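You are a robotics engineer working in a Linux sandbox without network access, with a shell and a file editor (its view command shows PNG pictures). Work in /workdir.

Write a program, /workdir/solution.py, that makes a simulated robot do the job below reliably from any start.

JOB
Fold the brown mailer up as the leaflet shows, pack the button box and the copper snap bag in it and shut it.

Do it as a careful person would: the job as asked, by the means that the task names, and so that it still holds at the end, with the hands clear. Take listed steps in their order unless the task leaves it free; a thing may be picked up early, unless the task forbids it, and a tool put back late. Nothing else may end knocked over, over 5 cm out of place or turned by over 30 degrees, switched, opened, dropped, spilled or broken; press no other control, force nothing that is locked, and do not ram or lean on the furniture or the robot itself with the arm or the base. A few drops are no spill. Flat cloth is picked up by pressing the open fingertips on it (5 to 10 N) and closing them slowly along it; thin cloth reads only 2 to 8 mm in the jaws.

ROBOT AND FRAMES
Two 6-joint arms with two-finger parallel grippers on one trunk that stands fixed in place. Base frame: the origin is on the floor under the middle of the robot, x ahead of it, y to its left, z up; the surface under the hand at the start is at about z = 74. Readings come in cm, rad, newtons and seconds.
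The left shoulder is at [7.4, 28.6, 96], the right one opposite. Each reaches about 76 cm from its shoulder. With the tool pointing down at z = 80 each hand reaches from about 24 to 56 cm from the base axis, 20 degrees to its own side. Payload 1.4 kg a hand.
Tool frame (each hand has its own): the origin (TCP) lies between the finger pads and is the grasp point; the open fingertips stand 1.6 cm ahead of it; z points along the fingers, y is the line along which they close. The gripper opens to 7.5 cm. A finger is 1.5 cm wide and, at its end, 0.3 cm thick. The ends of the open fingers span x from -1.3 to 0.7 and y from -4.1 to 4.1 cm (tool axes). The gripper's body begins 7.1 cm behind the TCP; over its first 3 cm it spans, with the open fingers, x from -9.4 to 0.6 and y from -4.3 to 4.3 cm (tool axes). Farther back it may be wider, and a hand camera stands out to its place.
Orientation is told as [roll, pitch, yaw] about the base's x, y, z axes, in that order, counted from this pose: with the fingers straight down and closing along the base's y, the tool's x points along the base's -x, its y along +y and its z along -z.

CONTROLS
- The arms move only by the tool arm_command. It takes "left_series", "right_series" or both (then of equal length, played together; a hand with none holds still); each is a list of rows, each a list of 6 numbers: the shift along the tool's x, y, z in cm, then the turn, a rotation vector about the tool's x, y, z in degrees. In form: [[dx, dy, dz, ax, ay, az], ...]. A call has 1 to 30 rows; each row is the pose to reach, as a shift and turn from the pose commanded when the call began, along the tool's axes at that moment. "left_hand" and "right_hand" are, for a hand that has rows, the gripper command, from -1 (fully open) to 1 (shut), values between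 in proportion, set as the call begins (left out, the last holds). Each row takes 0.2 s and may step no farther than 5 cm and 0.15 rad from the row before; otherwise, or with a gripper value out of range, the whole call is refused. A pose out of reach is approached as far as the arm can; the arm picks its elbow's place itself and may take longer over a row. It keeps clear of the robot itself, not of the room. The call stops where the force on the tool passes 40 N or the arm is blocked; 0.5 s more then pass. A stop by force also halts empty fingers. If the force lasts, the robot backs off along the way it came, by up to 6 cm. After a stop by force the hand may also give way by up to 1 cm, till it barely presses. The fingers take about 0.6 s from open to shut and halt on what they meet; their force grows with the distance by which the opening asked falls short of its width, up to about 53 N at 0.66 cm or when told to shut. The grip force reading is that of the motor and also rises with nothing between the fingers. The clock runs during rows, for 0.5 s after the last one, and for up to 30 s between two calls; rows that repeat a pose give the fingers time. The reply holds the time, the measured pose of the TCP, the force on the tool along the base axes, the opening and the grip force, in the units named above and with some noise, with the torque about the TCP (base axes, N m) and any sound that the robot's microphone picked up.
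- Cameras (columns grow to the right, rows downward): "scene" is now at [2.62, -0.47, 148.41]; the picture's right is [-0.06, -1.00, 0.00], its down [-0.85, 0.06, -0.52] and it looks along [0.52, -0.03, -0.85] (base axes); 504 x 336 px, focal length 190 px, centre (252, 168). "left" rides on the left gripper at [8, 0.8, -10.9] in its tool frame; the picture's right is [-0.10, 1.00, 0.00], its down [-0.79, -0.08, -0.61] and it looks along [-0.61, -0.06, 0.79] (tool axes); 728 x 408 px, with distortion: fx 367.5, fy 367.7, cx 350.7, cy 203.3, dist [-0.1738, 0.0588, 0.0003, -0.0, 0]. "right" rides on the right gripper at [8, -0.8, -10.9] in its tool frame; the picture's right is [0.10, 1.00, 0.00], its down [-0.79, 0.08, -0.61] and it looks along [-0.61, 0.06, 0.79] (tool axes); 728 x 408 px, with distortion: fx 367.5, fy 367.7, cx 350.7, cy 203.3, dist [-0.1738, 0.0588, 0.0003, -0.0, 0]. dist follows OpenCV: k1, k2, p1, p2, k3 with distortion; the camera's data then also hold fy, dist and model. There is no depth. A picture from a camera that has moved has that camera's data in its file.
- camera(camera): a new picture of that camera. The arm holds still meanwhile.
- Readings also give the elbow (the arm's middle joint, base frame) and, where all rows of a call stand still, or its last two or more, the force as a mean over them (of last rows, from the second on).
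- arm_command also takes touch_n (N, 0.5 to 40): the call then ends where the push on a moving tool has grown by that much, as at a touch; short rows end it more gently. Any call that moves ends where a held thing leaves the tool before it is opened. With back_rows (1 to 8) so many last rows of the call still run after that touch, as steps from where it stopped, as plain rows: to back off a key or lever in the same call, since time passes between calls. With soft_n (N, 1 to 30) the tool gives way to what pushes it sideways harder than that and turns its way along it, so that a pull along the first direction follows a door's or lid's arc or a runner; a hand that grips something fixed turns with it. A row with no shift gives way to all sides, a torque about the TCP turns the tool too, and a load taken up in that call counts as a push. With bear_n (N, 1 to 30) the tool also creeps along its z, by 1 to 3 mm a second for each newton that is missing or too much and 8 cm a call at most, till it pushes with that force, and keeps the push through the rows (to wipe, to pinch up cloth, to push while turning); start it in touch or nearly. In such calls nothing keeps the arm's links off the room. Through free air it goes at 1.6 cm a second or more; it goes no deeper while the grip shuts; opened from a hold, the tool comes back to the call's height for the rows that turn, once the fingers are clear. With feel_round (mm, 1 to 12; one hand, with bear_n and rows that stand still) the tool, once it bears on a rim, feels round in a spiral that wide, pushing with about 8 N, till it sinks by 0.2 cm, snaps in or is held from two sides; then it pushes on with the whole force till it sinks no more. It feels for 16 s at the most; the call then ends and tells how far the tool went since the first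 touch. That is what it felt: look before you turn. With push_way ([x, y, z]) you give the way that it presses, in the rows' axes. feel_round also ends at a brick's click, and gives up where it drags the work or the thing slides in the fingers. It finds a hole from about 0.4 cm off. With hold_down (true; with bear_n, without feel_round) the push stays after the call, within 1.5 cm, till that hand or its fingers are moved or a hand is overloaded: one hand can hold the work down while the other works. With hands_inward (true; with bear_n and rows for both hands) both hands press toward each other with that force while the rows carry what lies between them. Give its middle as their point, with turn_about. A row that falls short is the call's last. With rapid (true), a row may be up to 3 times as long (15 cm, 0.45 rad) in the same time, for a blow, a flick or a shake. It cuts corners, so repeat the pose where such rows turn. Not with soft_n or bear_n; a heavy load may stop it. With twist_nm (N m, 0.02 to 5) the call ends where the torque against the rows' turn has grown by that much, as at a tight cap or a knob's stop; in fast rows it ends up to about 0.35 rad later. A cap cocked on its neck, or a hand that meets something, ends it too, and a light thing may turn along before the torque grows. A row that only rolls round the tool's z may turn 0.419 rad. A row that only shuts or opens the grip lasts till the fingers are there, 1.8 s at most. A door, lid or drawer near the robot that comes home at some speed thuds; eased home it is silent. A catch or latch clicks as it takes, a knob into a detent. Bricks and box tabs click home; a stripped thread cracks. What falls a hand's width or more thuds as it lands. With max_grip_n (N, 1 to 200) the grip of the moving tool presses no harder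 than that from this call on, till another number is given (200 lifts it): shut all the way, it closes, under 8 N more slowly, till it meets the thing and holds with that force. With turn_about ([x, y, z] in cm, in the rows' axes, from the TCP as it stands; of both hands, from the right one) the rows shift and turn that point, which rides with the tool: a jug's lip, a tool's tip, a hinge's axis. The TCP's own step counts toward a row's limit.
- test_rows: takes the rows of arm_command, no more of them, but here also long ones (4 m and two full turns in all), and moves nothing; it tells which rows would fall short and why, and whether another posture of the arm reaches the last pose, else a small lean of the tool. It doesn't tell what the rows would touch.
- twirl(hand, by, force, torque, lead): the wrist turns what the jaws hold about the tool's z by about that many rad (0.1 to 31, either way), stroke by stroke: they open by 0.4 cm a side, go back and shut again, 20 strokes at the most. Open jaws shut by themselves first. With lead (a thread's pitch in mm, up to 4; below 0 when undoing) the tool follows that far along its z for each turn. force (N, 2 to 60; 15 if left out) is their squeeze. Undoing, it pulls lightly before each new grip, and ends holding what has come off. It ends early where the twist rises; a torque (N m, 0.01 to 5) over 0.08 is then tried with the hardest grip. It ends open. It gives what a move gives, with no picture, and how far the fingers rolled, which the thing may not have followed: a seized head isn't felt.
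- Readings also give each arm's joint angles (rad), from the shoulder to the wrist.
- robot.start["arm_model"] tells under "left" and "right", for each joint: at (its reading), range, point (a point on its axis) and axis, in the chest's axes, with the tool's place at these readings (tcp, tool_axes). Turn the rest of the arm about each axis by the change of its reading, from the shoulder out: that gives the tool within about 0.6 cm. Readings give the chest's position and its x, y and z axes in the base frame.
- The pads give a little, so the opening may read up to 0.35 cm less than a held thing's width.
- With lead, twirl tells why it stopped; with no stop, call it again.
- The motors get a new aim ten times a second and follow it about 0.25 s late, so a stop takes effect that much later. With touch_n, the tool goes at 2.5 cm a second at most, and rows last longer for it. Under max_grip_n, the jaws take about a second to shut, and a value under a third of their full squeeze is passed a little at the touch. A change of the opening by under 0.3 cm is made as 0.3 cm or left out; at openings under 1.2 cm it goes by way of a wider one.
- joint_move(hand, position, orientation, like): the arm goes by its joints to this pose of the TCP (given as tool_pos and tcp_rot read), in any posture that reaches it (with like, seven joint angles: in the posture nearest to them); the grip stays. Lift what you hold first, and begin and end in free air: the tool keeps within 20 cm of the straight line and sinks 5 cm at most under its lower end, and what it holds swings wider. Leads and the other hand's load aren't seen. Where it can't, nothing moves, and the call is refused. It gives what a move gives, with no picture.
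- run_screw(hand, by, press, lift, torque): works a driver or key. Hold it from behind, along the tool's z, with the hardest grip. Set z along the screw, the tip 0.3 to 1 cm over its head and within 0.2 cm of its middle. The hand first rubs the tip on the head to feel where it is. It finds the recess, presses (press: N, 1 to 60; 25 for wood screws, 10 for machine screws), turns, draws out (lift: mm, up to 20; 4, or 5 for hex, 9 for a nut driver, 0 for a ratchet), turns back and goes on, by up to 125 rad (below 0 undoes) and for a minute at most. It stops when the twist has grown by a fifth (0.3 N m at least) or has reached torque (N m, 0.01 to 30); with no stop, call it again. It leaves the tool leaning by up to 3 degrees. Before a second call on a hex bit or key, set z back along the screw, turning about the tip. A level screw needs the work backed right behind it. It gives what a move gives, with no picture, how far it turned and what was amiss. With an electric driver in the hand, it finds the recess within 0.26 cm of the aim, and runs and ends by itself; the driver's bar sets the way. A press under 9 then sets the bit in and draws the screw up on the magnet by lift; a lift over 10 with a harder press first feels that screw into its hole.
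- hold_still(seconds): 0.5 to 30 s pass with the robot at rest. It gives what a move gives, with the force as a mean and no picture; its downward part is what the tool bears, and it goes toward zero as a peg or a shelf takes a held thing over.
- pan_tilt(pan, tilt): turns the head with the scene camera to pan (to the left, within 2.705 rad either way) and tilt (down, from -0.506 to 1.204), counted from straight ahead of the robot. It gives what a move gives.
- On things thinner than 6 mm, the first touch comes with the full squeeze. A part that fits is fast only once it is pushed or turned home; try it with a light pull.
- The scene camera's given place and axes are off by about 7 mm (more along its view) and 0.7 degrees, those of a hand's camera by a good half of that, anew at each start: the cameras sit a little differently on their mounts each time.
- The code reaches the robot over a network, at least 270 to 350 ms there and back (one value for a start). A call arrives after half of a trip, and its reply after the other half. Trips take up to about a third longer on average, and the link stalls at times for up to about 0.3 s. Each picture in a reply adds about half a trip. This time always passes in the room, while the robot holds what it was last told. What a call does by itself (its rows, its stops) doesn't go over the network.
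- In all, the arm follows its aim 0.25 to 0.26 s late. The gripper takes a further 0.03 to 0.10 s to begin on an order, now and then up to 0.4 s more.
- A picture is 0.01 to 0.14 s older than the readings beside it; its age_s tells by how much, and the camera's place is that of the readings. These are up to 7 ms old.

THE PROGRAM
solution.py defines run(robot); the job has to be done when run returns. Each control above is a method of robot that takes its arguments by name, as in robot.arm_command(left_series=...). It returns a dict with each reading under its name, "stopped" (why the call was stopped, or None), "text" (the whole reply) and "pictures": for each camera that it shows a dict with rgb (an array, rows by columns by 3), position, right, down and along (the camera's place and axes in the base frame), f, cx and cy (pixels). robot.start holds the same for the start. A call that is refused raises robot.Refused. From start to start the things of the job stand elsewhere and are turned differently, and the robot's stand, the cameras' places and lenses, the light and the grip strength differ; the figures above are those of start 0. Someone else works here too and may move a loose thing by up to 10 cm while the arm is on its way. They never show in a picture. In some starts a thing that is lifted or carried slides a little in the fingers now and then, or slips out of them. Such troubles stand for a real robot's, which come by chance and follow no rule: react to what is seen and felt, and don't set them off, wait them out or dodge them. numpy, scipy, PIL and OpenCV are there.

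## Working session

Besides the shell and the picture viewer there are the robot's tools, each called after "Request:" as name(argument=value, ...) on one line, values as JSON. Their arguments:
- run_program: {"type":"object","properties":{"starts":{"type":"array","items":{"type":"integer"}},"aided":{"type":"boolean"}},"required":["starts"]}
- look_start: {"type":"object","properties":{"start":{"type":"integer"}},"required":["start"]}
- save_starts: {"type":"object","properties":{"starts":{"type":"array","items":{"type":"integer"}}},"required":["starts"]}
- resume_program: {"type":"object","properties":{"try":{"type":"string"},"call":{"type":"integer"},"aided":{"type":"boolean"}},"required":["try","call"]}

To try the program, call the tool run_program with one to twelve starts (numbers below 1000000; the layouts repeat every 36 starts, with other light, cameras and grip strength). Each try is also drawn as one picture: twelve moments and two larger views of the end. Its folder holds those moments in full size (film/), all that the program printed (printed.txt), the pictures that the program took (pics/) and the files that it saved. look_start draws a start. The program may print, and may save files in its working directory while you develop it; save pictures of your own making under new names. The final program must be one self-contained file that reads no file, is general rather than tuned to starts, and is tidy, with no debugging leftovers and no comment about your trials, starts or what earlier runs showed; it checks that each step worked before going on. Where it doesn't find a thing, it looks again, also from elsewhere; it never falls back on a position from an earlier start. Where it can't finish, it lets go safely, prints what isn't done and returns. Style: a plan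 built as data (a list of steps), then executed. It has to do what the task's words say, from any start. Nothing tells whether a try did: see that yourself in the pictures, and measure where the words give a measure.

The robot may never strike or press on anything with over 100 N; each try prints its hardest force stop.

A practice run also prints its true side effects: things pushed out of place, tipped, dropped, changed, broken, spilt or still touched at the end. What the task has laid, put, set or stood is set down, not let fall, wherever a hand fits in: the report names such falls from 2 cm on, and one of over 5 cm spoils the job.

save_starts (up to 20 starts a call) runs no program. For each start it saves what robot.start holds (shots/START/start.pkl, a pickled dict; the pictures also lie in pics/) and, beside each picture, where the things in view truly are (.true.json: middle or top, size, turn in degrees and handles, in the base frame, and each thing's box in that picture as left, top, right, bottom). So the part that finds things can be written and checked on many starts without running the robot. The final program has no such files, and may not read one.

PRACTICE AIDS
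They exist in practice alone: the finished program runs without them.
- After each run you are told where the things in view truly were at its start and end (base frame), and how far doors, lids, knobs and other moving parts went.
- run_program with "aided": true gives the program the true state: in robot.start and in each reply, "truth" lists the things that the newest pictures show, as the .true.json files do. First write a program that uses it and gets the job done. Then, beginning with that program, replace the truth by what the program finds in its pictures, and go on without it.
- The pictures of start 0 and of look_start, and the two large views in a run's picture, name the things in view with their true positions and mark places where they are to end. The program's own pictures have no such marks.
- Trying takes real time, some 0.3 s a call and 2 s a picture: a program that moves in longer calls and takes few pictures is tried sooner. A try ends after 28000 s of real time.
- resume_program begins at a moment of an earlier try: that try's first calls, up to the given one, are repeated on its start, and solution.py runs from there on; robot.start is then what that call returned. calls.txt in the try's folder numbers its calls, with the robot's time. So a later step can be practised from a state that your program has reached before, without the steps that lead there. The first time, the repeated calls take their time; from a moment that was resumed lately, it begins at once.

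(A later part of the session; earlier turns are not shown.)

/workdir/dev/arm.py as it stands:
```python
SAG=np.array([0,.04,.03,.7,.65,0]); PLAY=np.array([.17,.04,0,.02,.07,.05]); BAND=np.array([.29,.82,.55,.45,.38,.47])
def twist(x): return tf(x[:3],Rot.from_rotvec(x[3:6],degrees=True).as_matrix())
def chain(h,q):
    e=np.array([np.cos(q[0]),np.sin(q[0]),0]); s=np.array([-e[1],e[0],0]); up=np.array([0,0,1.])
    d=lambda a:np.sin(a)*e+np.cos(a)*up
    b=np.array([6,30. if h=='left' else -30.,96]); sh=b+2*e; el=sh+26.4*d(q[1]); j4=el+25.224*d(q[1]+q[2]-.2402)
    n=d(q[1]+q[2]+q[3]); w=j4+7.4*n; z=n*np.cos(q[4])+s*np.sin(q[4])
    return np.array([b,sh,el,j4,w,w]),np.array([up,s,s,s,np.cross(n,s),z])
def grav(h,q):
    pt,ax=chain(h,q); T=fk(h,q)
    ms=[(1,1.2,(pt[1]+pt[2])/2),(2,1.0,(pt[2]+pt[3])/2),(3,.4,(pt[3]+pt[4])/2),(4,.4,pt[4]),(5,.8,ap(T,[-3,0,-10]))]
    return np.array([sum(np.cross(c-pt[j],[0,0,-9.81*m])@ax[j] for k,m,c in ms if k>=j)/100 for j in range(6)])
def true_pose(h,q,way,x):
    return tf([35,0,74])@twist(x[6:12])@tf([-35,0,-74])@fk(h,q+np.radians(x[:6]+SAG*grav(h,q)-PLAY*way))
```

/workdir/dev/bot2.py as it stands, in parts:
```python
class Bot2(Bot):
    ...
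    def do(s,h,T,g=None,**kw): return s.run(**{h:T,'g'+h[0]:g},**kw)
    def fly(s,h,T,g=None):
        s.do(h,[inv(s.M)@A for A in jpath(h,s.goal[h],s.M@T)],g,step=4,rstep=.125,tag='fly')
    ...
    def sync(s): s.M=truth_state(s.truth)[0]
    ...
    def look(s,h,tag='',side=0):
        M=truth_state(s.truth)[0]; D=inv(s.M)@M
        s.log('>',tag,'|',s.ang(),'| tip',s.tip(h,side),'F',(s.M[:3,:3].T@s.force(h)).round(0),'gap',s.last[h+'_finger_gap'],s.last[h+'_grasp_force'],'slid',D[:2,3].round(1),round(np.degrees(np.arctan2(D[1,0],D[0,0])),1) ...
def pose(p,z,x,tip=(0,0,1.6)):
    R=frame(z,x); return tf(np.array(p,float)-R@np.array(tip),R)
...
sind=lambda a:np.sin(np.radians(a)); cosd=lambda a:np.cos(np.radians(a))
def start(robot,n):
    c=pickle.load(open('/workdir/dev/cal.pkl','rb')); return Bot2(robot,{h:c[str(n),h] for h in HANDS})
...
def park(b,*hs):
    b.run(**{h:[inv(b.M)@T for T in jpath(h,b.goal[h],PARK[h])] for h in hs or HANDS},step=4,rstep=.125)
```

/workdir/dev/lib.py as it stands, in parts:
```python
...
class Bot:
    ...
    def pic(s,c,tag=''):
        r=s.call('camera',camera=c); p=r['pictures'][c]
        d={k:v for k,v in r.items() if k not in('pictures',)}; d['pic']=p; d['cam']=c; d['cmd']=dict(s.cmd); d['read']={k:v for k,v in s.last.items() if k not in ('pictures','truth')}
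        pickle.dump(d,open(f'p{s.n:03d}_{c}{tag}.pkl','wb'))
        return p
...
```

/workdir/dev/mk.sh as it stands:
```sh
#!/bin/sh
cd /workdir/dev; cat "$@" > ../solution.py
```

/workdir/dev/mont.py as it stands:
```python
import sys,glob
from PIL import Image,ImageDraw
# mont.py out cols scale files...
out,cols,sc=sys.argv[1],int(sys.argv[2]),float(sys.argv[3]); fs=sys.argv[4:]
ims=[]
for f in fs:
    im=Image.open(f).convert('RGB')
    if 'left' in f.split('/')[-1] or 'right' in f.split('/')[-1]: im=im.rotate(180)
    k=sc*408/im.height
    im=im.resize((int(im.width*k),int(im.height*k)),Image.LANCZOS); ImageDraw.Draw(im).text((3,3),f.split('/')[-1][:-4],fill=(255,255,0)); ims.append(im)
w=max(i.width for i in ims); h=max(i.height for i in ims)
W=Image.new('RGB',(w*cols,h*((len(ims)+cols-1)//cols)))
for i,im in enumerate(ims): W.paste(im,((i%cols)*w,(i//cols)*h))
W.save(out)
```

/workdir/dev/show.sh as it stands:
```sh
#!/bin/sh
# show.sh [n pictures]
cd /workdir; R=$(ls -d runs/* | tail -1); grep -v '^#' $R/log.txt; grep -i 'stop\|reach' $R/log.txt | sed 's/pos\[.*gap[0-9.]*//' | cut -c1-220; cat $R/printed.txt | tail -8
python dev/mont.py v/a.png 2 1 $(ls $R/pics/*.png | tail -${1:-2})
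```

View /workdir/shots/21/pics/000_left.png

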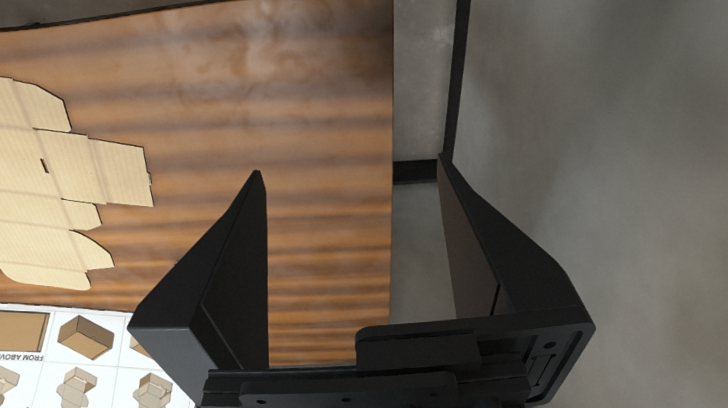

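```bash
cd /workdir; for r in 007 008 009 010 011 012 013 014; do echo "## $r"; sed -n '/^def run(robot)/,$p' runs/${r}_start21/solution.py | cut -c1-230; grep -v '^#' runs/${r}_start21/log.txt | cut -c1-150 | head -14; done
```

```text
## 007
def run(robot):
    b=Bot(robot)
    M=tf([36,1.3,74.0],rotv([0,0,1],-105.1))
    OFF={'left':np.array([-1.1,-.75,.35]),'right':np.array([.6,.3,-.2])}
    def P(h,p,z,x,tip=(0,0,1.6)):
        R=M[:3,:3]@frame(z,x); T=tf(ap(M,p)-R@np.array(tip)-OFF[h],R); m=ik(h,T)[1]
        if m.min()<1: b.log('limit',m)
        return T
    def look(tag):
        b.pic('scene'); b.log(tag,b.angles(),b.truth['brown mailer']['centre'],b.truth['brown mailer']['yaw'])
    b.move(left=P('left',[-5,0,4],[.3,0,-1],[0,-1,0]),right=P('right',[23,2.5,4],[-1,0,-1],[0,-1,0],(0,-3.75,1.6)),gl=1,gr=-1)
    b.go('left',P('left',[-5,0,-1],[.3,0,-1],[0,-1,0]),touch_n=8,step=.5,tag='hold')
    b.go('left',[b.cmd['left']]*4,bear_n=12,hold_down=True)
    R=lambda p:P('right',p,[-1,0,-1],[0,-1,0],(0,-3.75,1.6))
    b.pic('right')
    b.go('right',R([23,2.5,-1.5]),touch_n=4,step=.3,tag='table')
    z=(inv(M)@b.meas('right')@np.array([0,-3.75,1.6,1]))[2]+OFF['right'][2]; b.log('z',z)
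    b.pic('right')
    for u in (22.3,21.6,21,20.3,19.5,18.5):
        b.go('right',R([u,2.5,z-.3]),step=.3,tag=f'u{u}'); look('')
    b.pic('right')
    for h in (.5,1.5,3):
        b.go('right',R([18.5,2.5,z+h]),step=.3,tag=f'h{h}'); look('')
    b.pic('right')
z -0.0042763239149049
 bw=0 fw=0 lbe=0 lfe=0 liw=-0 llw=0 low=0 lwt=-0 l=-0 rbe=-0 rfe=-0 riw=-0 rlw=0 row=-0 rwt=-0 tf=-0 [36.0, 1.3, 74.1] -105.0
 bw=0 fw=0 lbe=0 lfe=0 liw=-0 llw=0 low=0 lwt=-0 l=-0 rbe=-0 rfe=-0 riw=-0 rlw=0 row=-0 rwt=-0 tf=-0 [36.0, 1.3, 74.1] -105.0
 bw=0 fw=0 lbe=0 lfe=0 liw=-0 llw=0 low=0 lwt=-0 l=-0 rbe=-0 rfe=-0 riw=-0 rlw=0 row=0 rwt=-0 tf=-0 [36.0, 1.3, 74.1] -105.0
 bw=0 fw=0 lbe=0 lfe=0 liw=-0 llw=0 low=0 lwt=-0 l=-0 rbe=0 rfe=-0 riw=0 rlw=0 row=-0 rwt=0 tf=-0 [36.0, 1.4, 74.1] -105.0
 bw=0 fw=0 lbe=0 lfe=0 liw=-0 llw=0 low=0 lwt=-0 l=-0 rbe=0 rfe=-0 riw=0 rlw=0 row=-0 rwt=0 tf=-0 [36.2, 2.0, 74.1] -105.0
 bw=0 fw=0 lbe=0 lfe=0 liw=-0 llw=0 low=0 lwt=-0 l=-0 rbe=0 rfe=-0 riw=0 rlw=0 row=-0 rwt=0 tf=-0 [36.4, 2.8, 74.1] -104.0
 bw=-0 fw=0 lbe=0 lfe=0 liw=-0 llw=0 low=0 lwt=-0 l=-0 rbe=0 rfe=-0 riw=0 rlw=0 row=0 rwt=0 tf=-0 [36.5, 3.1, 74.1] -104.0
 bw=-0 fw=0 lbe=0 lfe=0 liw=-0 llw=0 low=0 lwt=-0 l=-0 rbe=0 rfe=-0 riw=0 rlw=0 row=0 rwt=0 tf=-0 [36.5, 3.3, 74.1] -105.0
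 bw=-0 fw=0 lbe=0 lfe=0 liw=-0 llw=0 low=0 lwt=-0 l=-0 rbe=0 rfe=-0 riw=0 rlw=0 row=0 rwt=0 tf=-0 [36.5, 3.3, 74.1] -105.0
## 008
def run(robot):
    b=Bot(robot)
    M=tf([36,1.3,74.0],rotv([0,0,1],-105.1))
    OFF={'left':np.array([-1.1,-.75,.35]),'right':np.array([.6,.3,-.2])}
    def P(h,p,z,x,tip=(0,0,1.6)):
        R=M[:3,:3]@frame(z,x); T=tf(ap(M,p)-R@np.array(tip)-OFF[h],R); m=ik(h,T)[1]
        if m.min()<1: b.log('limit',m)
        return T
    def look(tag=''):
        b.log('     ',tag,b.angles(),b.truth['brown mailer']['centre'],b.truth['brown mailer']['yaw'],'tip',tipm())
    tipm=lambda:ap(inv(M),ap(b.meas('right'),[0,-3.75,1.6])+OFF['right'])
    b.move(left=P('left',[-5,0,4],[.3,0,-1],[0,-1,0]),right=P('right',[23,2.5,4],[-1,0,-1],[0,-1,0],(0,-3.75,1.6)),gl=1,gr=-1)
    b.go('left',P('left',[-5,0,-1],[.3,0,-1],[0,-1,0]),touch_n=8,step=.5,tag='hold')
    b.go('left',[b.cmd['left']]*4,bear_n=15,hold_down=True)
    b.pic('right')
    for tilt in (45,25,60):
        R=lambda p:P('right',p,[-np.sin(np.radians(tilt)),0,-np.cos(np.radians(tilt))],[0,-1,0],(0,-3.75,1.6))
        b.go('right',R([23,2.5,2]))
        b.go('right',R([23,2.5,-1.5]),touch_n=3,step=.3,tag='table')
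        z=tipm()[2]; b.log('z',z)
        b.go('right',R([19,2.5,z+.02]),touch_n=5,step=.3,tag='edge'); look()
        u=tipm()[0]
        for h in (.3,.7,1.2,2,3):
            b.go('right',R([u-.5-h*h/12,2.5,z+h]),step=.3,tag=f'h{h}'); look('')
        b.pic('right'); look('pic')
        b.go('right',R([25,2.5,z+3])); look('free')
z -0.013905282626879512
        [36.0, 1.3, 74.1] -105.0 tip [22.77  2.76 -0.  ]
        [36.0, 1.3, 74.1] -105.0 tip [22.44  2.32  0.03]
        [36.0, 1.3, 74.1] -105.0 tip [22.42  2.46  0.47]
        [36.0, 1.3, 74.1] -105.0 tip [22.27  2.39  0.9 ]
        [36.0, 1.3, 74.1] -105.0 tip [22.09  2.21  1.7 ]
        [36.0, 1.2, 74.1] -105.0 tip [21.68  2.06  2.62]
      pic  [36.0, 1.2, 74.1] -105.0 tip [21.68  2.06  2.62]
      free  [36.0, 1.2, 74.1] -105.0 tip [25.1   1.95  2.66]
z 1.741644114084579
        [36.0, 1.2, 74.1] -105.0 tip [19.11  2.27  1.91]
        [36.0, 1.2, 74.1] -105.0 tip [18.59  2.52  2.14]
        [36.0, 1.2, 74.1] -105.0 tip [18.65  2.34  2.24]
        [36.0, 1.2, 74.1] -105.0 tip [18.61  2.17  2.43]
## 009
def run(robot):
    b=Bot(robot)
    M=tf([36,1.3,74.0],rotv([0,0,1],-105.1))
    OFF={'left':np.array([-1.1,-.75,.35]),'right':np.array([.6,.3,-.2])}
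    def P(h,p,z,x,tip=(0,0,1.6)):
        R=M[:3,:3]@frame(z,x); T=tf(ap(M,p)-R@np.array(tip)-OFF[h],R); m=ik(h,T)[1]
        if m.min()<1: b.log('limit',m)
        return T
    def look(tag=''):
        b.log('     ',tag,b.angles(),b.truth['brown mailer']['centre'],b.truth['brown mailer']['yaw'],'tip',tipm())
    tipm=lambda:ap(inv(M),ap(b.meas('right'),[0,-3.75,1.6])+OFF['right'])
    b.move(left=P('left',[-5,0,4],[.3,0,-1],[0,-1,0]),right=P('right',[23,2.5,4],[-1,0,-1],[0,-1,0],(0,-3.75,1.6)),gl=1,gr=-1)
    b.go('left',P('left',[-5,0,-1],[.3,0,-1],[0,-1,0]),touch_n=8,step=.5,tag='hold')
    b.go('left',[b.cmd['left']]*4,bear_n=20,hold_down=True)
    b.pic('right')
    for tilt in (45,25,60):
        R=lambda p:P('right',p,[-np.sin(np.radians(tilt)),0,-np.cos(np.radians(tilt))],[0,-1,0],(0,-3.75,1.6))
        b.go('right',R([22.7,2.5,2]))
        b.go('right',R([22.7,2.5,-1.5]),touch_n=7,step=.3,tag='table')
        z=tipm()[2]; b.log('z',z)
        b.go('right',R([20.3,2.5,z+.05]),step=.3,tag='edge'); look()
        for h in (.6,1.2,2,3):
            b.go('right',R([20.3-h*h/12,2.5,z+h]),step=.3,tag=f'h{h}'); look('')
        b.pic('right'); look('pic')
        b.go('right',R([25,2.5,z+3])); look('free')
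z -0.011324682236406147
        [36.0, 1.3, 74.1] -105.0 tip [20.92  2.91  0.07]
        [36.0, 1.3, 74.1] -105.0 tip [20.92  2.94  0.12]
        [36.0, 1.3, 74.1] -105.0 tip [20.55  3.05  0.75]
        [36.0, 1.3, 74.1] -105.0 tip [20.39  2.84  1.46]
        [36.0, 1.2, 74.1] -105.0 tip [19.98  2.64  2.43]
      pic  [36.0, 1.2, 74.1] -105.0 tip [19.98  2.64  2.43]
      free  [36.0, 1.2, 74.1] -105.0 tip [25.17  2.32  2.53]
z -0.06448591938004711
        [36.0, 1.2, 74.1] -105.0 tip [20.78  2.71  0.09]
        [36.0, 1.2, 74.1] -105.0 tip [20.68  2.72  0.2 ]
        [36.0, 1.2, 74.1] -105.0 tip [20.61  2.53  0.59]
        [36.0, 1.2, 74.1] -105.0 tip [20.36  2.53  1.38]
        [36.0, 1.2, 74.1] -105.0 tip [19.91  2.53  2.4 ]
## 010
def run(robot):
    b=Bot(robot)
    M=tf([36,1.3,74.0],rotv([0,0,1],-105.1))
    OFF={'left':np.array([-1.1,-.75,.35]),'right':np.array([.6,.3,-.2])}
    def P(h,p,z,x,tip=(0,0,1.6)):
        R=M[:3,:3]@frame(z,x); T=tf(ap(M,p)-R@np.array(tip)-OFF[h],R); m=ik(h,T)[1]
        if m.min()<1: b.log('limit',m)
        return T
    def look(tag=''):
        b.log('     ',tag,b.angles(),'tip',tipm(),'F',M[:3,:3].T@b.force('right'))
    tipm=lambda:ap(inv(M),ap(b.meas('right'),[0,-3.75,1.6])+OFF['right'])
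    b.move(left=P('left',[-5,0,4],[.3,0,-1],[0,-1,0]),right=P('right',[23,2.5,4],[-1,0,-1],[0,-1,0],(0,-3.75,1.6)),gl=1,gr=-1)
    b.go('left',P('left',[-5,0,-1],[.3,0,-1],[0,-1,0]),touch_n=8,step=.5,tag='hold')
    b.go('left',[b.cmd['left']]*4,bear_n=20,hold_down=True)
    b.pic('right')
    tilt=50
    R=lambda p:P('right',p,[-np.sin(np.radians(tilt)),0,-np.cos(np.radians(tilt))],[0,-1,0],(0,-3.75,1.6))
    b.go('right',R([22.7,2.5,2]))
    b.go('right',R([22.7,2.5,-1.5]),touch_n=7,step=.3,tag='table')
    z=tipm()[2]; b.log('z',z)
    b.go('right',R([19.7,2.5,z]),step=.3,tag='edge'); look()
    for u,h in ((19.7,2),(19.3,3.5),(18.3,5),(16.5,6),(14,6)):
        b.go('right',R([u,2.5,z+h]),step=.5,tag=f'h{h}'); look('')
    b.pic('right')
    b.go('right',R([23,2.5,z+4])); look('free')
    b.call('hold_still',seconds=10); look('wait')
    for u,h in ((19,1),(14,3),(11,5),(20,3),(12,4),(7,5),(20,5),(12,4),(4,4),(20,6)):
        b.go('right',R([u,2.5,z+h]),step=1,tag=f'h{h}'); look('')
    b.pic('right')
    b.call('hold_still',seconds=30); look('wait')
z 0.0026074604612773555
        tip [20.95  3.35  0.02] F [9.97 1.03 6.6 ]
        tip [20.    3.01  1.43] F [-0.53  1.2  -2.4 ]
        tip [19.62  2.89  2.91] F [ 0.86  1.79 -2.  ]
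        tip [18.56  2.55  4.37] F [ 0.49 -1.42 -3.  ]
        tip [16.81  2.24  5.45] F [ 1.51 -0.21 -2.  ]
        tip [14.17  2.44  5.84] F [ 2.18 -1.17  0.9 ]
      free  tip [23.04  2.9   3.97] F [-2.67 -2.79  0.9 ]
      wait  tip [23.1   2.91  3.96] F [-1.18 -0.63 -0.2 ]
        tip [19.03  3.19  1.26] F [ 1.84 -1.06  3.2 ]
        tip [14.29  2.22  2.47] F [ 0.05  2.5  -2.7 ]
        tip [11.28  2.4   4.33] F [ 0.39  0.1  -2.2 ]
        tip [19.82  3.19  2.98] F [-1.38 -1.41  1.4 ]
        tip [12.28  2.58  3.98] F [ 2.23 -1.37  2.6 ]
## 011
def run(robot):
    b=Bot(robot)
    M=tf([36,1.3,74.0],rotv([0,0,1],-105.1))
    OFF={'left':np.array([-1.1,-.75,.35]),'right':np.array([.6,.3,-.2])}
    def P(h,p,z,x,tip=(0,0,1.6)):
        R=M[:3,:3]@frame(z,x); T=tf(ap(M,p)-R@np.array(tip)-OFF[h],R); m=ik(h,T)[1]
        if m.min()<1: b.log('limit',m)
        return T
    def look(tag=''):
        b.log('>   ',tag,b.angles(),'tip',tipm(),'F',M[:3,:3].T@b.force('right'))
    tipm=lambda:ap(inv(M),ap(b.meas('right'),[0,-3.75,1.6])+OFF['right'])
    b.move(left=P('left',[-5,0,4],[.3,0,-1],[0,-1,0]),right=P('right',[23,2.5,4],[-1,0,-1],[0,-1,0],(0,-3.75,1.6)),gl=1,gr=-1)
    b.go('left',P('left',[-5,0,-1],[.3,0,-1],[0,-1,0]),touch_n=8,step=.5,tag='hold')
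    b.go('left',[b.cmd['left']]*4,bear_n=20,hold_down=True)
    b.pic('right')
    for tilt in (10,20,30,40,60,70):
        M[:2,3]=b.truth['brown mailer']['centre'][:2]
        R=lambda p:P('right',p,[-np.sin(np.radians(tilt)),0,-np.cos(np.radians(tilt))],[0,-1,0],(0,-3.75,1.6))
        b.go('right',R([22.7,3,2]))
        b.go('right',R([22.7,3,-1.5]),touch_n=7,step=.3,tag='table')
        z=tipm()[2]; b.log('> tilt',tilt,'z',z)
        b.go('right',R([19.7,3,z]),step=.3,tag='edge'); look()
        for u,h in ((19.7,1),(19.7,1.7),(19.6,2.5)):
            b.go('right',R([u,3,z+h]),step=.3,tag=f'h{h}'); look('')
        b.pic('right')
        b.go('right',R([24,3,z+2.5])); look('free')
> tilt 10 z -0.21205886593460832
>      tip [20.68  3.62 -0.22] F [ 4.62 -1.76  0.2 ]
>     row=1 tip [20.68  3.64  0.04] F [ 2.97  0.49 -2.2 ]
>     riw=1 row=0 rwt=1 tip [20.28  3.25  0.78] F [ 1.24  0.02 -2.  ]
>     riw=1 row=0 rwt=1 tip [19.94  3.48  1.68] F [ 0.68  0.18 -2.3 ]
>    free riw=1 row=0 rwt=1 tip [23.77  3.56  1.87] F [-1.24  2.67 -0.9 ]
> tilt 20 z -0.1307414066587711
>     riw=1 rwt=1 tip [20.67  3.85 -0.15] F [ 4.88 -2.72  2.6 ]
>     riw=1 row=1 rwt=1 tip [20.65  3.87  0.12] F [ 2.67  0.1  -2.9 ]
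>     riw=1 row=4 rwt=2 tip [20.64  3.85  0.85] F [ 2.9   0.78 -2.  ]
>     riw=3 row=6 rwt=3 tip [20.54  3.87  1.64] F [ 3.45  1.03 -1.8 ]
>    free riw=1 rwt=1 tip [23.63  4.15  2.11] F [-1.81  3.65 -2.1 ]
> tilt 30 z -0.059390092666731675
>     riw=1 rwt=1 tip [21.98  4.26 -0.1 ] F [9.02 0.36 8.4 ]
## 012
def run(robot):
    b=Bot(robot)
    M=tf([36,1.3,74.0],rotv([0,0,1],-105.1))
    OFF={'left':np.array([-1.1,-.75,.35]),'right':np.array([.6,.3,-.2])}
    def P(h,p,z,x,tip=(0,0,1.6)):
        R=M[:3,:3]@frame(z,x); T=tf(ap(M,p)-R@np.array(tip)-OFF[h],R); m=ik(h,T)[1]
        if m.min()<1: b.log('limit',m)
        return T
    def look(tag=''):
        b.log('>   ',tag,b.angles(),'tip',tipm(),'F',M[:3,:3].T@b.force('right'),b.last['right_finger_gap'],b.last['right_grasp_force'],b.truth['brown mailer']['centre'])
    tipm=lambda:ap(inv(M),ap(b.meas('right'),[0,-b.last['right_finger_gap']/2,1.6])+OFF['right'])
    b.pic('scene')
    # one handed on the right inner wall
    R=lambda p,t,g=7.5:P('right',p,[-np.sin(np.radians(t)),0,-np.cos(np.radians(t))],[0,-1,0],(0,g/2,1.6))
    b.go('right',R([14.6,3,3],3),-1); b.pic('right')
    b.go('right',R([14.6,3,-1.5],3),touch_n=8,step=.3,tag='table'); look()
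    z=tipm()[2]
    b.go('right',R([14.6,3,z-1],3)); look(); b.pic('right')
    b.go('right',[R([14.6,3,z-1],3)]*6,-.6,max_grip_n=8); look(); b.pic('right')
    for t in (15,30,45):
        b.go('right',R([14.6,3,z-1],t,6.5),rstep=.06); look(); 
    b.pic('right')
    b.go('right',[b.cmd['right']]*3,-1); look()
    b.go('right',R([17,3,8],45)); look('free')
    b.go('left',P('left',[-5,0,4],[.3,0,-1],[0,-1,0]),1)
    b.go('left',P('left',[-5,0,-1],[.3,0,-1],[0,-1,0]),touch_n=8,step=.5,tag='hold')
    b.go('left',[b.cmd['left']]*4,bear_n=20,hold_down=True)
    M[:2,3]=b.truth['brown mailer']['centre'][:2]
    tilt=60
    R=lambda p:P('right',p,[-np.sin(np.radians(tilt)),0,-np.cos(np.radians(tilt))],[0,-1,0],(0,-3.75,1.6))
    b.go('right',[R([24,3,4]),R([23,3,1.5])])
    b.go('right',R([23,3,-1.5]),touch_n=7,step=.3,tag='table'); z=tipm()[2]
    b.go('right',R([19.5,3,z+.05]),step=.3); look()
    for u,h in ((18,2),(16,4),(24,2),(17,1),(13,3),(22,3),(13,3),(10,4),(20,4),(10,4),(6,4),(20,6)):
        b.go('right',R([u,3,z+h]),step=1,tag=f'h{h}'); look(f'{u},{h}')
    b.pic('right')
    b.call('hold_still',seconds=30); look('wait')
>      tip [21.87  3.31 -0.27] F [ 0.46 -0.19  2.3 ] 7.49 0.0 [36.0, 1.3, 74.2]
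>      tip [21.82  3.29 -0.39] F [ 2.22 -2.09 10.1 ] 7.49 0.1 [36.0, 1.3, 74.2]
>      tip [21.08  3.26 -0.39] F [ 2.47 -2.23 10.3 ] 6.18 4.6 [35.9, 1.0, 74.2]
>      tip [21.03  3.3  -0.37] F [ 3.39  0.09 22.8 ] 6.11 0.0 [35.9, 1.1, 74.2]
>      tip [20.59  3.38 -0.24] F [ 7.7  -2.06 23.2 ] 6.08 0.1 [36.2, 1.8, 74.2]
>      tip [20.69  3.05 -0.02] F [3.56 1.38 3.3 ] 6.08 0.0 [36.2, 1.8, 74.2]
>      tip [20.73  3.16 -0.03] F [2.26 1.23 4.4 ] 7.46 0.1 [36.2, 1.8, 74.2]
>    free  tip [22.13  3.37  2.03] F [-0.13  2.04 -3.3 ] 7.49 0.1 [36.2, 1.8, 74.2]
>      tip [20.89  3.43  0.03] F [15.21  2.34  7.4 ] 7.49 0.0 [36.2, 1.7, 74.1]
>    18,2  tip [20.75  3.45  0.19] F [16.44  3.19  3.4 ] 7.49 0.5 [36.2, 1.7, 74.1]
>    16,4 low=0 riw=1 rwt=1 tip [20.03  3.76  0.53] F [15.53  3.88 -0.8 ] 7.49 0.7 [36.4, 2.2, 74.1]
>    24,2 low=0 riw=1 rwt=0 tip [23.96  3.2   2.08] F [-1.89 -1.44  1.6 ] 7.49 0.1 [36.4, 2.2, 74.1]
>    17,1 low=0 riw=1 rwt=0 tip [16.97  3.55  1.19] F [1.76 0.37 2.1 ] 7.49 0.0 [36.4, 2.2, 74.1]
>    13,3 low=0 riw=1 rwt=0 tip [13.18  2.71  2.16] F [ 0.69  2.05 -1.4 ] 7.49 0.0 [36.4, 2.2, 74.1]
## 013
def run(robot):
    b=Bot(robot)
    M=tf([36,1.3,74.0],rotv([0,0,1],-105.1))
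    OFF={'left':np.array([-1.1,-.75,.35]),'right':np.array([.6,.3,-.2])}
    def P(h,p,z,x,tip=(0,0,1.6)):
        R=M[:3,:3]@frame(z,x); T=tf(ap(M,p)-R@np.array(tip)-OFF[h],R); m=ik(h,T)[1]
        if m.min()<1: b.log('limit',m)
        return T
    def look(tag=''):
        b.log('>   ',tag,b.angles(),'tip',tipm(),'F',M[:3,:3].T@b.force('right'),b.last['right_finger_gap'],b.last['right_grasp_force'],b.truth['brown mailer']['centre'])
    tipm=lambda:ap(inv(M),ap(b.meas('right'),[0,-b.last['right_finger_gap']/2,1.6])+OFF['right'])
    b.pic('scene')
    R=lambda p,t,g=7.5:P('right',p,[-np.sin(np.radians(t)),0,-np.cos(np.radians(t))],[0,-1,0],(0,g/2,1.6))
    b.go('right',R([14.3,3,3],5),-1); b.pic('right')
    b.go('right',R([14.3,3,-1.5],5),touch_n=8,step=.3,tag='table'); look()
    z=0
    b.go('right',R([14.3,3,z-1.2],5)); look()
    b.go('right',[R([14.3,3,z-1.2],5)]*6,-.3,max_grip_n=8); look(); b.pic('right')
    for t in (-10,-25,-40):
        b.go('right',R([14.3,3,z-1.2],t,6.5),rstep=.06); look(); b.pic('right')
    b.go('right',[b.cmd['right']]*3,.3); look();  b.pic('right')
    b.go('right',[b.cmd['right']]*3,1); look();  b.pic('right')
    b.go('right',[b.cmd['right']]*3,-1); look()
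    b.go('right',R([12,3,8],-20)); look('free'); b.pic('right')
    b.call('hold_still',seconds=30); look('wait')
>      tip [21.69  3.33 -0.27] F [-0.01 -0.73  1.6 ] 7.49 0.0 [36.0, 1.3, 74.1]
>      tip [21.65  3.32 -0.39] F [ 1.33 -1.09 11.3 ] 7.49 0.0 [36.0, 1.3, 74.1]
>     riw=0 tip [20.87  3.17 -0.35] F [ 2.06 -1.1  12.1 ] 4.99 4.1 [36.1, 1.1, 74.2]
>     riw=12 rwt=3 tip [20.64  3.04  1.09] F [ 4.61 -2.49  7.6 ] 4.99 4.4 [36.1, 1.2, 74.2]
>     riw=2 rwt=-2 tip [20.04  2.87  2.22] F [ 2.91 -2.32  4.3 ] 4.9 0.1 [36.1, 1.2, 74.2]
>     riw=2 rwt=-2 tip [19.28  2.81  3.34] F [ 5.5  -3.49  3.4 ] 4.9 0.1 [36.1, 1.2, 74.2]
>     riw=2 rwt=-1 tip [17.89  3.08  1.98] F [ 3.34 -2.    1.9 ] 2.53 0.1 [36.1, 1.2, 74.2]
>     riw=2 rwt=-1 tip [16.91  3.1   1.16] F [ 0.61 -0.35  0.1 ] 0.06 0.1 [36.1, 1.2, 74.2]
>     riw=2 rwt=-2 tip [20.93  3.16  5.28] F [1.04 0.38 3.7 ] 7.46 0.1 [36.1, 1.2, 74.2]
>    free riw=2 rwt=-1 tip [18.98  2.94 10.25] F [-1.07  1.27 -0.3 ] 7.49 0.0 [36.1, 1.4, 74.2]
>    wait riw=2 rwt=-1 tip [19.08  2.96 10.27] F [-1.56  1.96 -0.6 ] 7.49 0.1 [36.1, 1.4, 74.2]
## 014
def run(robot):
    b=Bot(robot)
    M=tf([36,1.3,74.0],rotv([0,0,1],-105.1))
    OFF={'left':np.array([-1.1,-.75,.35]),'right':np.array([.6,.3,-.2])}
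    def P(h,p,z,x,tip=(0,0,1.6)):
        R=M[:3,:3]@frame(z,x); T=tf(ap(M,p)-R@np.array(tip)-OFF[h],R); m=ik(h,T)[1]
        if m.min()<1: b.log('limit',m)
        return T
    def look(tag=''):
        b.log('>   ',tag,b.angles(),'tip',tipm(),'F',M[:3,:3].T@b.force('right'),b.last['right_finger_gap'],b.last['right_grasp_force'],b.truth['brown mailer']['centre'])
    tipm=lambda:ap(inv(M),ap(b.meas('right'),[0,-b.last['right_finger_gap']/2,1.6])+OFF['right'])
    b.pic('scene')
    R=lambda p,t,g=7.5:P('right',p,[-np.sin(np.radians(t)),0,-np.cos(np.radians(t))],[0,-1,0],(0,g/2,1.6))
    b.go('right',R([13.8,3,3],4),-1); b.pic('right')
    b.go('right',R([13.8,3,-1.5],4),touch_n=8,step=.3,tag='table'); look()
    z=0
    b.go('right',R([13.8,3,z-1.6],4)); look()
    b.go('right',[R([13.8,3,z-1.6],4)]*8,1,max_grip_n=3); look(); b.pic('right')
    for t in (-10,-25,-40):
        b.go('right',R([13.8,3,z-1.9],t,6.8),rstep=.06); look(); b.pic('right')
    b.go('right',[b.cmd['right']]*3,-1,max_grip_n=200); look()
    b.go('right',R([14,3,8],-20)); look('free'); b.pic('right')
    b.go('left',P('left',[-5,0,4],[.3,0,-1],[0,-1,0]),1)
    b.go('left',P('left',[-5,0,-1],[.3,0,-1],[0,-1,0]),touch_n=8,step=.5,tag='hold')
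    b.go('left',[b.cmd['left']]*4,bear_n=20,hold_down=True)
    M[:2,3]=b.truth['brown mailer']['centre'][:2]
    tilt=55
    R=lambda p:P('right',p,[-np.sin(np.radians(tilt)),0,-np.cos(np.radians(tilt))],[0,-1,0],(0,-3.75,1.6))
    b.go('right',[R([24,3,6]),R([23,3,1.5])])
    b.go('right',R([23,3,-1.5]),touch_n=7,step=.3,tag='table'); z=tipm()[2]
    b.go('right',R([19.5,3,z+.1]),step=.3); look()
    for u,h in ((18,2),(16,4),(24,2),(17,1),(13,3),(22,3),(13,3),(10,4),(20,4),(10,4),(6,4),(20,6)):
        b.go('right',R([u,3,z+h]),step=1,tag=f'h{h}'); look(f'{u},{h}')
    b.pic('right')
    b.call('hold_still',seconds=30); look('wait')
>      tip [21.23  3.42 -0.27] F [-0.02 -0.32  1.9 ] 7.49 0.0 [36.0, 1.3, 74.1]
>      tip [21.18  3.41 -0.42] F [ 1.99 -2.78 13.1 ] 7.49 0.1 [36.0, 1.3, 74.1]
>      tip [20.95  3.38 -0.42] F [ 1.81 -3.65 12.9 ] 6.69 3.4 [35.9, 1.1, 74.2]
>     riw=10 rwt=4 tip [20.44  3.29  1.01] F [ 3.06 -1.35 11.  ] 5.86 4.6 [36.1, 1.4, 74.2]
>     riw=20 rwt=10 tip [19.93  3.14  2.58] F [ 4.01 -1.82  6.9 ] 5.86 2.9 [36.1, 1.4, 74.2]
>     riw=6 tip [18.14  3.25  2.75] F [ 2.89 -1.5   3.8 ] 4.06 0.0 [36.1, 1.4, 74.2]
>     riw=6 rwt=-2 tip [20.58  3.39  5.27] F [-0.6   1.08  3.5 ] 7.46 0.0 [36.0, 1.4, 74.2]
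>    free riw=6 rwt=-2 tip [21.    3.15 10.25] F [-1.69  0.89 -0.2 ] 7.49 0.1 [36.1, 1.7, 74.2]
>     riw=9 row=1 rwt=1 tip [19.83  3.55  0.09] F [ 1.91  1.76 -0.2 ] 7.49 0.3 [36.1, 1.6, 74.1]
>    18,2 riw=12 row=7 rwt=4 tip [18.32  3.33  1.6 ] F [ 0.86  2.2  -2.8 ] 7.49 0.2 [36.1, 1.6, 74.1]
>    16,4 riw=16 row=16 rwt=7 tip [16.69  3.24  3.29] F [ 2.31  2.18 -2.8 ] 7.49 1.0 [36.1, 1.6, 74.1]
>    24,2 riw=9 row=2 rwt=1 tip [24.15  3.14  2.  ] F [-1.77 -3.79  2.  ] 7.49 0.2 [36.1, 1.6, 74.1]
>    17,1 riw=9 row=2 rwt=1 tip [17.13  3.6   1.35] F [0.94 0.36 3.5 ] 7.49 0.1 [36.1, 1.6, 74.1]
>    13,3 riw=9 row=2 rwt=1 tip [13.53  2.62  2.42] F [ 1.16  0.31 -2.6 ] 7.49 0.0 [36.1, 1.6, 74.1]
```

```bash
cd /workdir; cat > dev/e8.py <<'E'
def run(robot):
    b=start(robot,21); h='right'
    park(b); b.pic('scene'); b.sync()
    L=lambda w:pose([-5,0,w],[.35,0,-1],[0,-1,0])
    b.fly('left',L(3),1); b.do('left',L(-2),step=.8); b.look('left','hold')
    for t,w0,g in ((38,-.6,1),(42,-.6,1),(30,-1.5,1),(38,-1.5,-.3)):
        R=lambda u,w:pose([u,2.5 if g>0 else 0,w],[-sind(t),0,-cosd(t)],[-1,0,0],(.6,0,1.6))
        b.fly(h,R(23,2.5),g); b.do(h,R(23,w0),step=.7); b.look(h,f'down {t} {w0}')
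        for u in (21.5,20.5,19.3):
            b.do(h,R(u,w0),step=.4); b.look(h,f'u {u}')
        b.pic(h)
        b.do(h,R(19.3,1.5),step=.4); b.look(h,f'up')
        b.do(h,R(24,1.5)); b.look(h,'free'); b.sync()
E
sh dev/mk.sh lib.py model.py arm.py bot2.py e8.py
```

```text
(no output)
```

Request:
run_program(starts=[21], aided=true)

```text
start 21: the program ran to its end; ended at 71 s after 36 calls; force stops 15, the hardest at 50 N; side effects: order box is still touched; picture: runs/025_start21/film.png
truly, at the start (base frame, cm): brown mailer middle [36.0, 1.3, 74.1], turned -105.0 degrees; button box middle [47.9, -27.6, 74.9], turned 140.0 degrees; brown mailer inside top [36.4, 1.2, 74.3], turned -105.0 degrees; copper snap bag middle [57.6, 23.5, 74.9], turned 25.0 degrees; brown mailer right inner wall middle [31.2, -16.7, 74.1], turned to -0.0 degrees (shut 90.0, open 0.0); brown mailer right wall top middle [32.1, -13.5, 74.1], turned to -0.0 degrees (shut 90.0, open 0.0); brown mailer right outer wall middle [32.9, -10.2, 74.1], turned to -0.0 degrees (shut 90.0, open 0.0); brown mailer right back ear middle [41.0, -11.2, 74.1], turned to 0.0 degrees (shut 90.0, open 0.0); brown mailer right front ear middle [25.4, -7.0, 74.1], turned to -0.0 degrees (shut 90.0, open 0.0); brown mailer right lid wing middle [49.1, -12.5, 74.1], turned to 0.0 degrees (shut 90.0, open 0.0); brown mailer back wall middle [43.9, -0.8, 74.1], turned to -0.0 degrees (shut 90.0, open 0.0); brown mailer front wall middle [28.1, 3.4, 74.1], turned to 0.0 degrees (shut 90.0, open 0.0); brown mailer lid middle [51.7, -2.9, 74.1], turned to -0.0 degrees (shut 90.0, open 0.0); brown mailer tuck flap middle [59.1, -4.8, 74.1], turned to -0.0 degrees (shut 90.0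, open 0.0); brown mailer left back ear middle [46.5, 9.6, 74.1], turned to 0.0 degrees (shut 90.0, open 0.0); brown mailer left outer wall middle [39.0, 12.8, 74.1], turned to -0.0 degrees (shut 90.0, open 0.0)
truly, at the end (base frame, cm): brown mailer middle [36.0, 1.3, 74.1], turned -105.0 degrees; button box middle [47.9, -27.6, 74.9], turned 140.0 degrees; brown mailer inside top [36.4, 1.2, 74.3], turned -105.0 degrees; copper snap bag middle [57.6, 23.5, 74.9], turned 25.0 degrees; brown mailer left outer wall middle [39.0, 12.8, 74.2], turned to 0.0 degrees (shut 90.0, open 0.0); brown mailer right inner wall middle [31.2, -16.7, 74.2], turned to -0.0 degrees (shut 90.0, open 0.0); brown mailer left front ear middle [30.9, 13.7, 74.2], turned to 0.0 degrees (shut 90.0, open 0.0); brown mailer front wall middle [28.1, 3.3, 74.2], turned to 0.0 degrees (shut 90.0, open 0.0); brown mailer left back ear middle [46.5, 9.6, 74.2], turned to 0.0 degrees (shut 90.0, open 0.0); brown mailer back wall middle [43.9, -0.8, 74.1], turned to -0.0 degrees (shut 90.0, open 0.0); brown mailer left wall top middle [39.9, 16.0, 74.2], turned to -0.0 degrees (shut 90.0, open 0.0); brown mailer right wall top middle [32.1, -13.5, 74.2], turned to -0.0 degrees (shut 90.0, open 0.0); brown mailer left inner wall middle [40.7, 19.2, 74.2], turned to -0.0 degrees (shut 90.0, open 0.0); brown mailer right outer wall middle [32.9, -10.3, 74.2], turned to 0.0 degrees (shut 90.0, open 0.0); brown mailer right front ear middle [25.4, -7.1, 74.2], turned to 0.0 degrees (shut 90.0, open 0.0); brown mailer right back ear middle [41.0, -11.2, 74.1], turned to 0.0 degrees (shut 90.0, open 0.0)
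truly, parts that move: brown mailer right inner wall turns from 90 (shut) to 0 (open) degrees: -0 at the start, -0 to -0 on the way, -0 at the end; brown mailer right wall top turns from 90 (shut) to 0 (open) degrees: -0 at the start, -0 to -0 on the way, -0 at the end; brown mailer right outer wall turns from 90 (shut) to 0 (open) degrees: -0 at the start, -0 to -0 on the way, 0 at the end; brown mailer right back ear turns from 90 (shut) to 0 (open) degrees: 0 at the start, 0 to 0 on the way, 0 at the end; brown mailer right front ear turns from 90 (shut) to 0 (open) degrees: -0 at the start, -0 to -0 on the way, 0 at the end; brown mailer right lid wing turns from 90 (shut) to 0 (open) degrees: 0 at the start, 0 to 0 on the way, 0 at the end; brown mailer back wall turns from 90 (shut) to 0 (open) degrees: -0 at the start, -0 to -0 on the way, -0 at the end; brown mailer front wall turns from 90 (shut) to 0 (open) degrees: 0 at the start, 0 to 0 on the way, 0 at the end
```

```bash
sh /workdir/dev/show.sh 4
```

```text
> hold |  | tip [-4.95 -0.18  0.05] F [-3. -3. 13.] gap 0.0 40.8 slid [0. 0.] 0.0
> down 38 -0.6 |  | tip [23.39  2.53  0.31] F [ 4. -9. 28.] gap 0.0 46.1 slid [0. 0.] 0.0
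> u 21.5 |  | tip [23.26  2.46  0.32] F [ 1. -2.  3.] gap 0.99 0.1 slid [0. 0.] 0.0
> u 20.5 |  | tip [23.    2.99  0.32] F [ 1. -1.  2.] gap 0.0 0.2 slid [0.1 0. ] 0.0
> u 19.3 |  | tip [22.83  3.18  0.34] F [ 1. -0.  2.] gap 0.0 0.0 slid [0. 0.] 0.0
> up |  | tip [19.6   2.5   1.09] F [ 1. -0. -3.] gap 0.0 0.1 slid [0. 0.] 0.0
> free |  | tip [24.41  2.37  0.83] F [-2. -2.  2.] gap 0.0 0.1 slid [0. 0.] 0.0
> down 42 -0.6 |  | tip [23.28  2.48  1.05] F [ 1. -1.  1.] gap 0.0 0.1 slid [0. 0.] 0.0
> u 21.5 |  | tip [23.15  2.98  1.09] F [-0. -0.  4.] gap 0.0 0.1 slid [0.1 0. ] 0.0
> u 20.5 |  | tip [23.07  3.27  0.84] F [-0. -0.  2.] gap 0.0 0.0 slid [0.1 0. ] 0.0
> u 19.3 |  | tip [22.98  3.63  0.49] F [0. 0. 2.] gap 0.0 0.1 slid [0.1 0. ] 0.0
> up |  | tip [21.42  3.38  0.83] F [ 0. -1.  1.] gap 0.0 0.4 slid [0.1 0. ] 0.0
> free |  | tip [24.22  2.45  1.14] F [-2. -2.  3.] gap 0.0 0.0 slid [0.1 0. ] 0.0
> down 30 -1.5 |  | tip [23.4   2.03  0.08] F [17. -9. 26.] gap 0.0 0.0 slid [0. 0.] 0.0
> u 21.5 |  | tip [23.16  1.71  0.4 ] F [ 1. -1.  2.] gap 0.0 0.1 slid [-0.1 -0. ] 0.0
> u 20.5 |  | tip [22.85  1.79  0.38] F [ 1. -1.  1.] gap 0.0 0.0 slid [-0.1 -0. ] 0.0
> u 19.3 |  | tip [22.6   1.93  0.36] F [ 0. -0.  1.] gap 0.0 0.0 slid [-0.1 -0. ] 0.0
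> up |  | tip [19.71  3.06  1.16] F [ 1.  0. -3.] gap 0.0 0.0 slid [-0.1 -0. ] 0.0
> free |  | tip [24.56  2.84  1.04] F [-2. -2.  3.] gap 0.0 0.0 slid [-0.1 -0. ] 0.0
> down 38 -1.5 |  | tip [23.41 -0.02  0.48] F [1. 1. 2.] gap 4.9 0.0 slid [0. 0.] 0.0
> u 21.5 |  | tip [23.48  0.1   0.33] F [ 1. -0.  1.] gap 4.9 0.0 slid [0. 0.] 0.0
> u 20.5 |  | tip [23.41  0.23  0.32] F [ 2. -0.  1.] gap 4.9 0.0 slid [0. 0.] 0.0
> u 19.3 |  | tip [23.36  0.43  0.34] F [ 1. -0.  1.] gap 4.9 0.0 slid [0. 0.] 0.0
> up |  | tip [19.79 -0.33  1.01] F [ 1.  1. -2.] gap 4.9 0.1 slid [0. 0.] 0.0
> free |  | tip [24.26 -0.07  0.88] F [-1. -1.  2.] gap 4.9 0.1 slid [0. 0.] 0.0
#7 t19.3  r  stopped in row 4 (right hand): the force on the tool passed its limit at 40 N (t
#8 t21.4  r  stopped in row 7 (right hand): the force on the tool passed its limit at 40 N (t
#9 t23.4  r  stopped in row 6 (right hand): the force on the tool passed its limit at 40 N (t
#14 t31.1  r  stopped in row 3 (right hand): the force on the tool passed its limit at 40 N (t
#15 t33.5  r  stopped in row 7 (right hand): the force on the tool passed its limit at 46 N (t
#16 t35.6  r  stopped in row 7 (right hand): the force on the tool passed its limit at 45 N (t
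#17 t37.8  r  stopped in row 7 (right hand): the force on the tool passed its limit at 44 N (t
#19 t40.4  r  stopped in row 6 (right hand): the force on the tool passed its limit at 40 N (t
#23 t47.1  r  stopped in row 4 (right hand): the force on the tool passed its limit at 48 N (t
#24 t49.3  r  stopped in row 7 (right hand): the force on the tool passed its limit at 50 N (t
#25 t51.5  r  stopped in row 7 (right hand): the force on the tool passed its limit at 45 N (t
#30 t60.2  r  stopped in row 6 (right hand): the force on the tool passed its limit at 47 N (t
#31 t62.0  r  stopped in row 5 (right hand): the force on the tool passed its limit at 47 N (t
#32 t63.9  r  stopped in row 5 (right hand): the force on the tool passed its limit at 44 N (t
#33 t65.8  r  stopped in row 5 (right hand): the force on the tool passed its limit at 40 N (t
```

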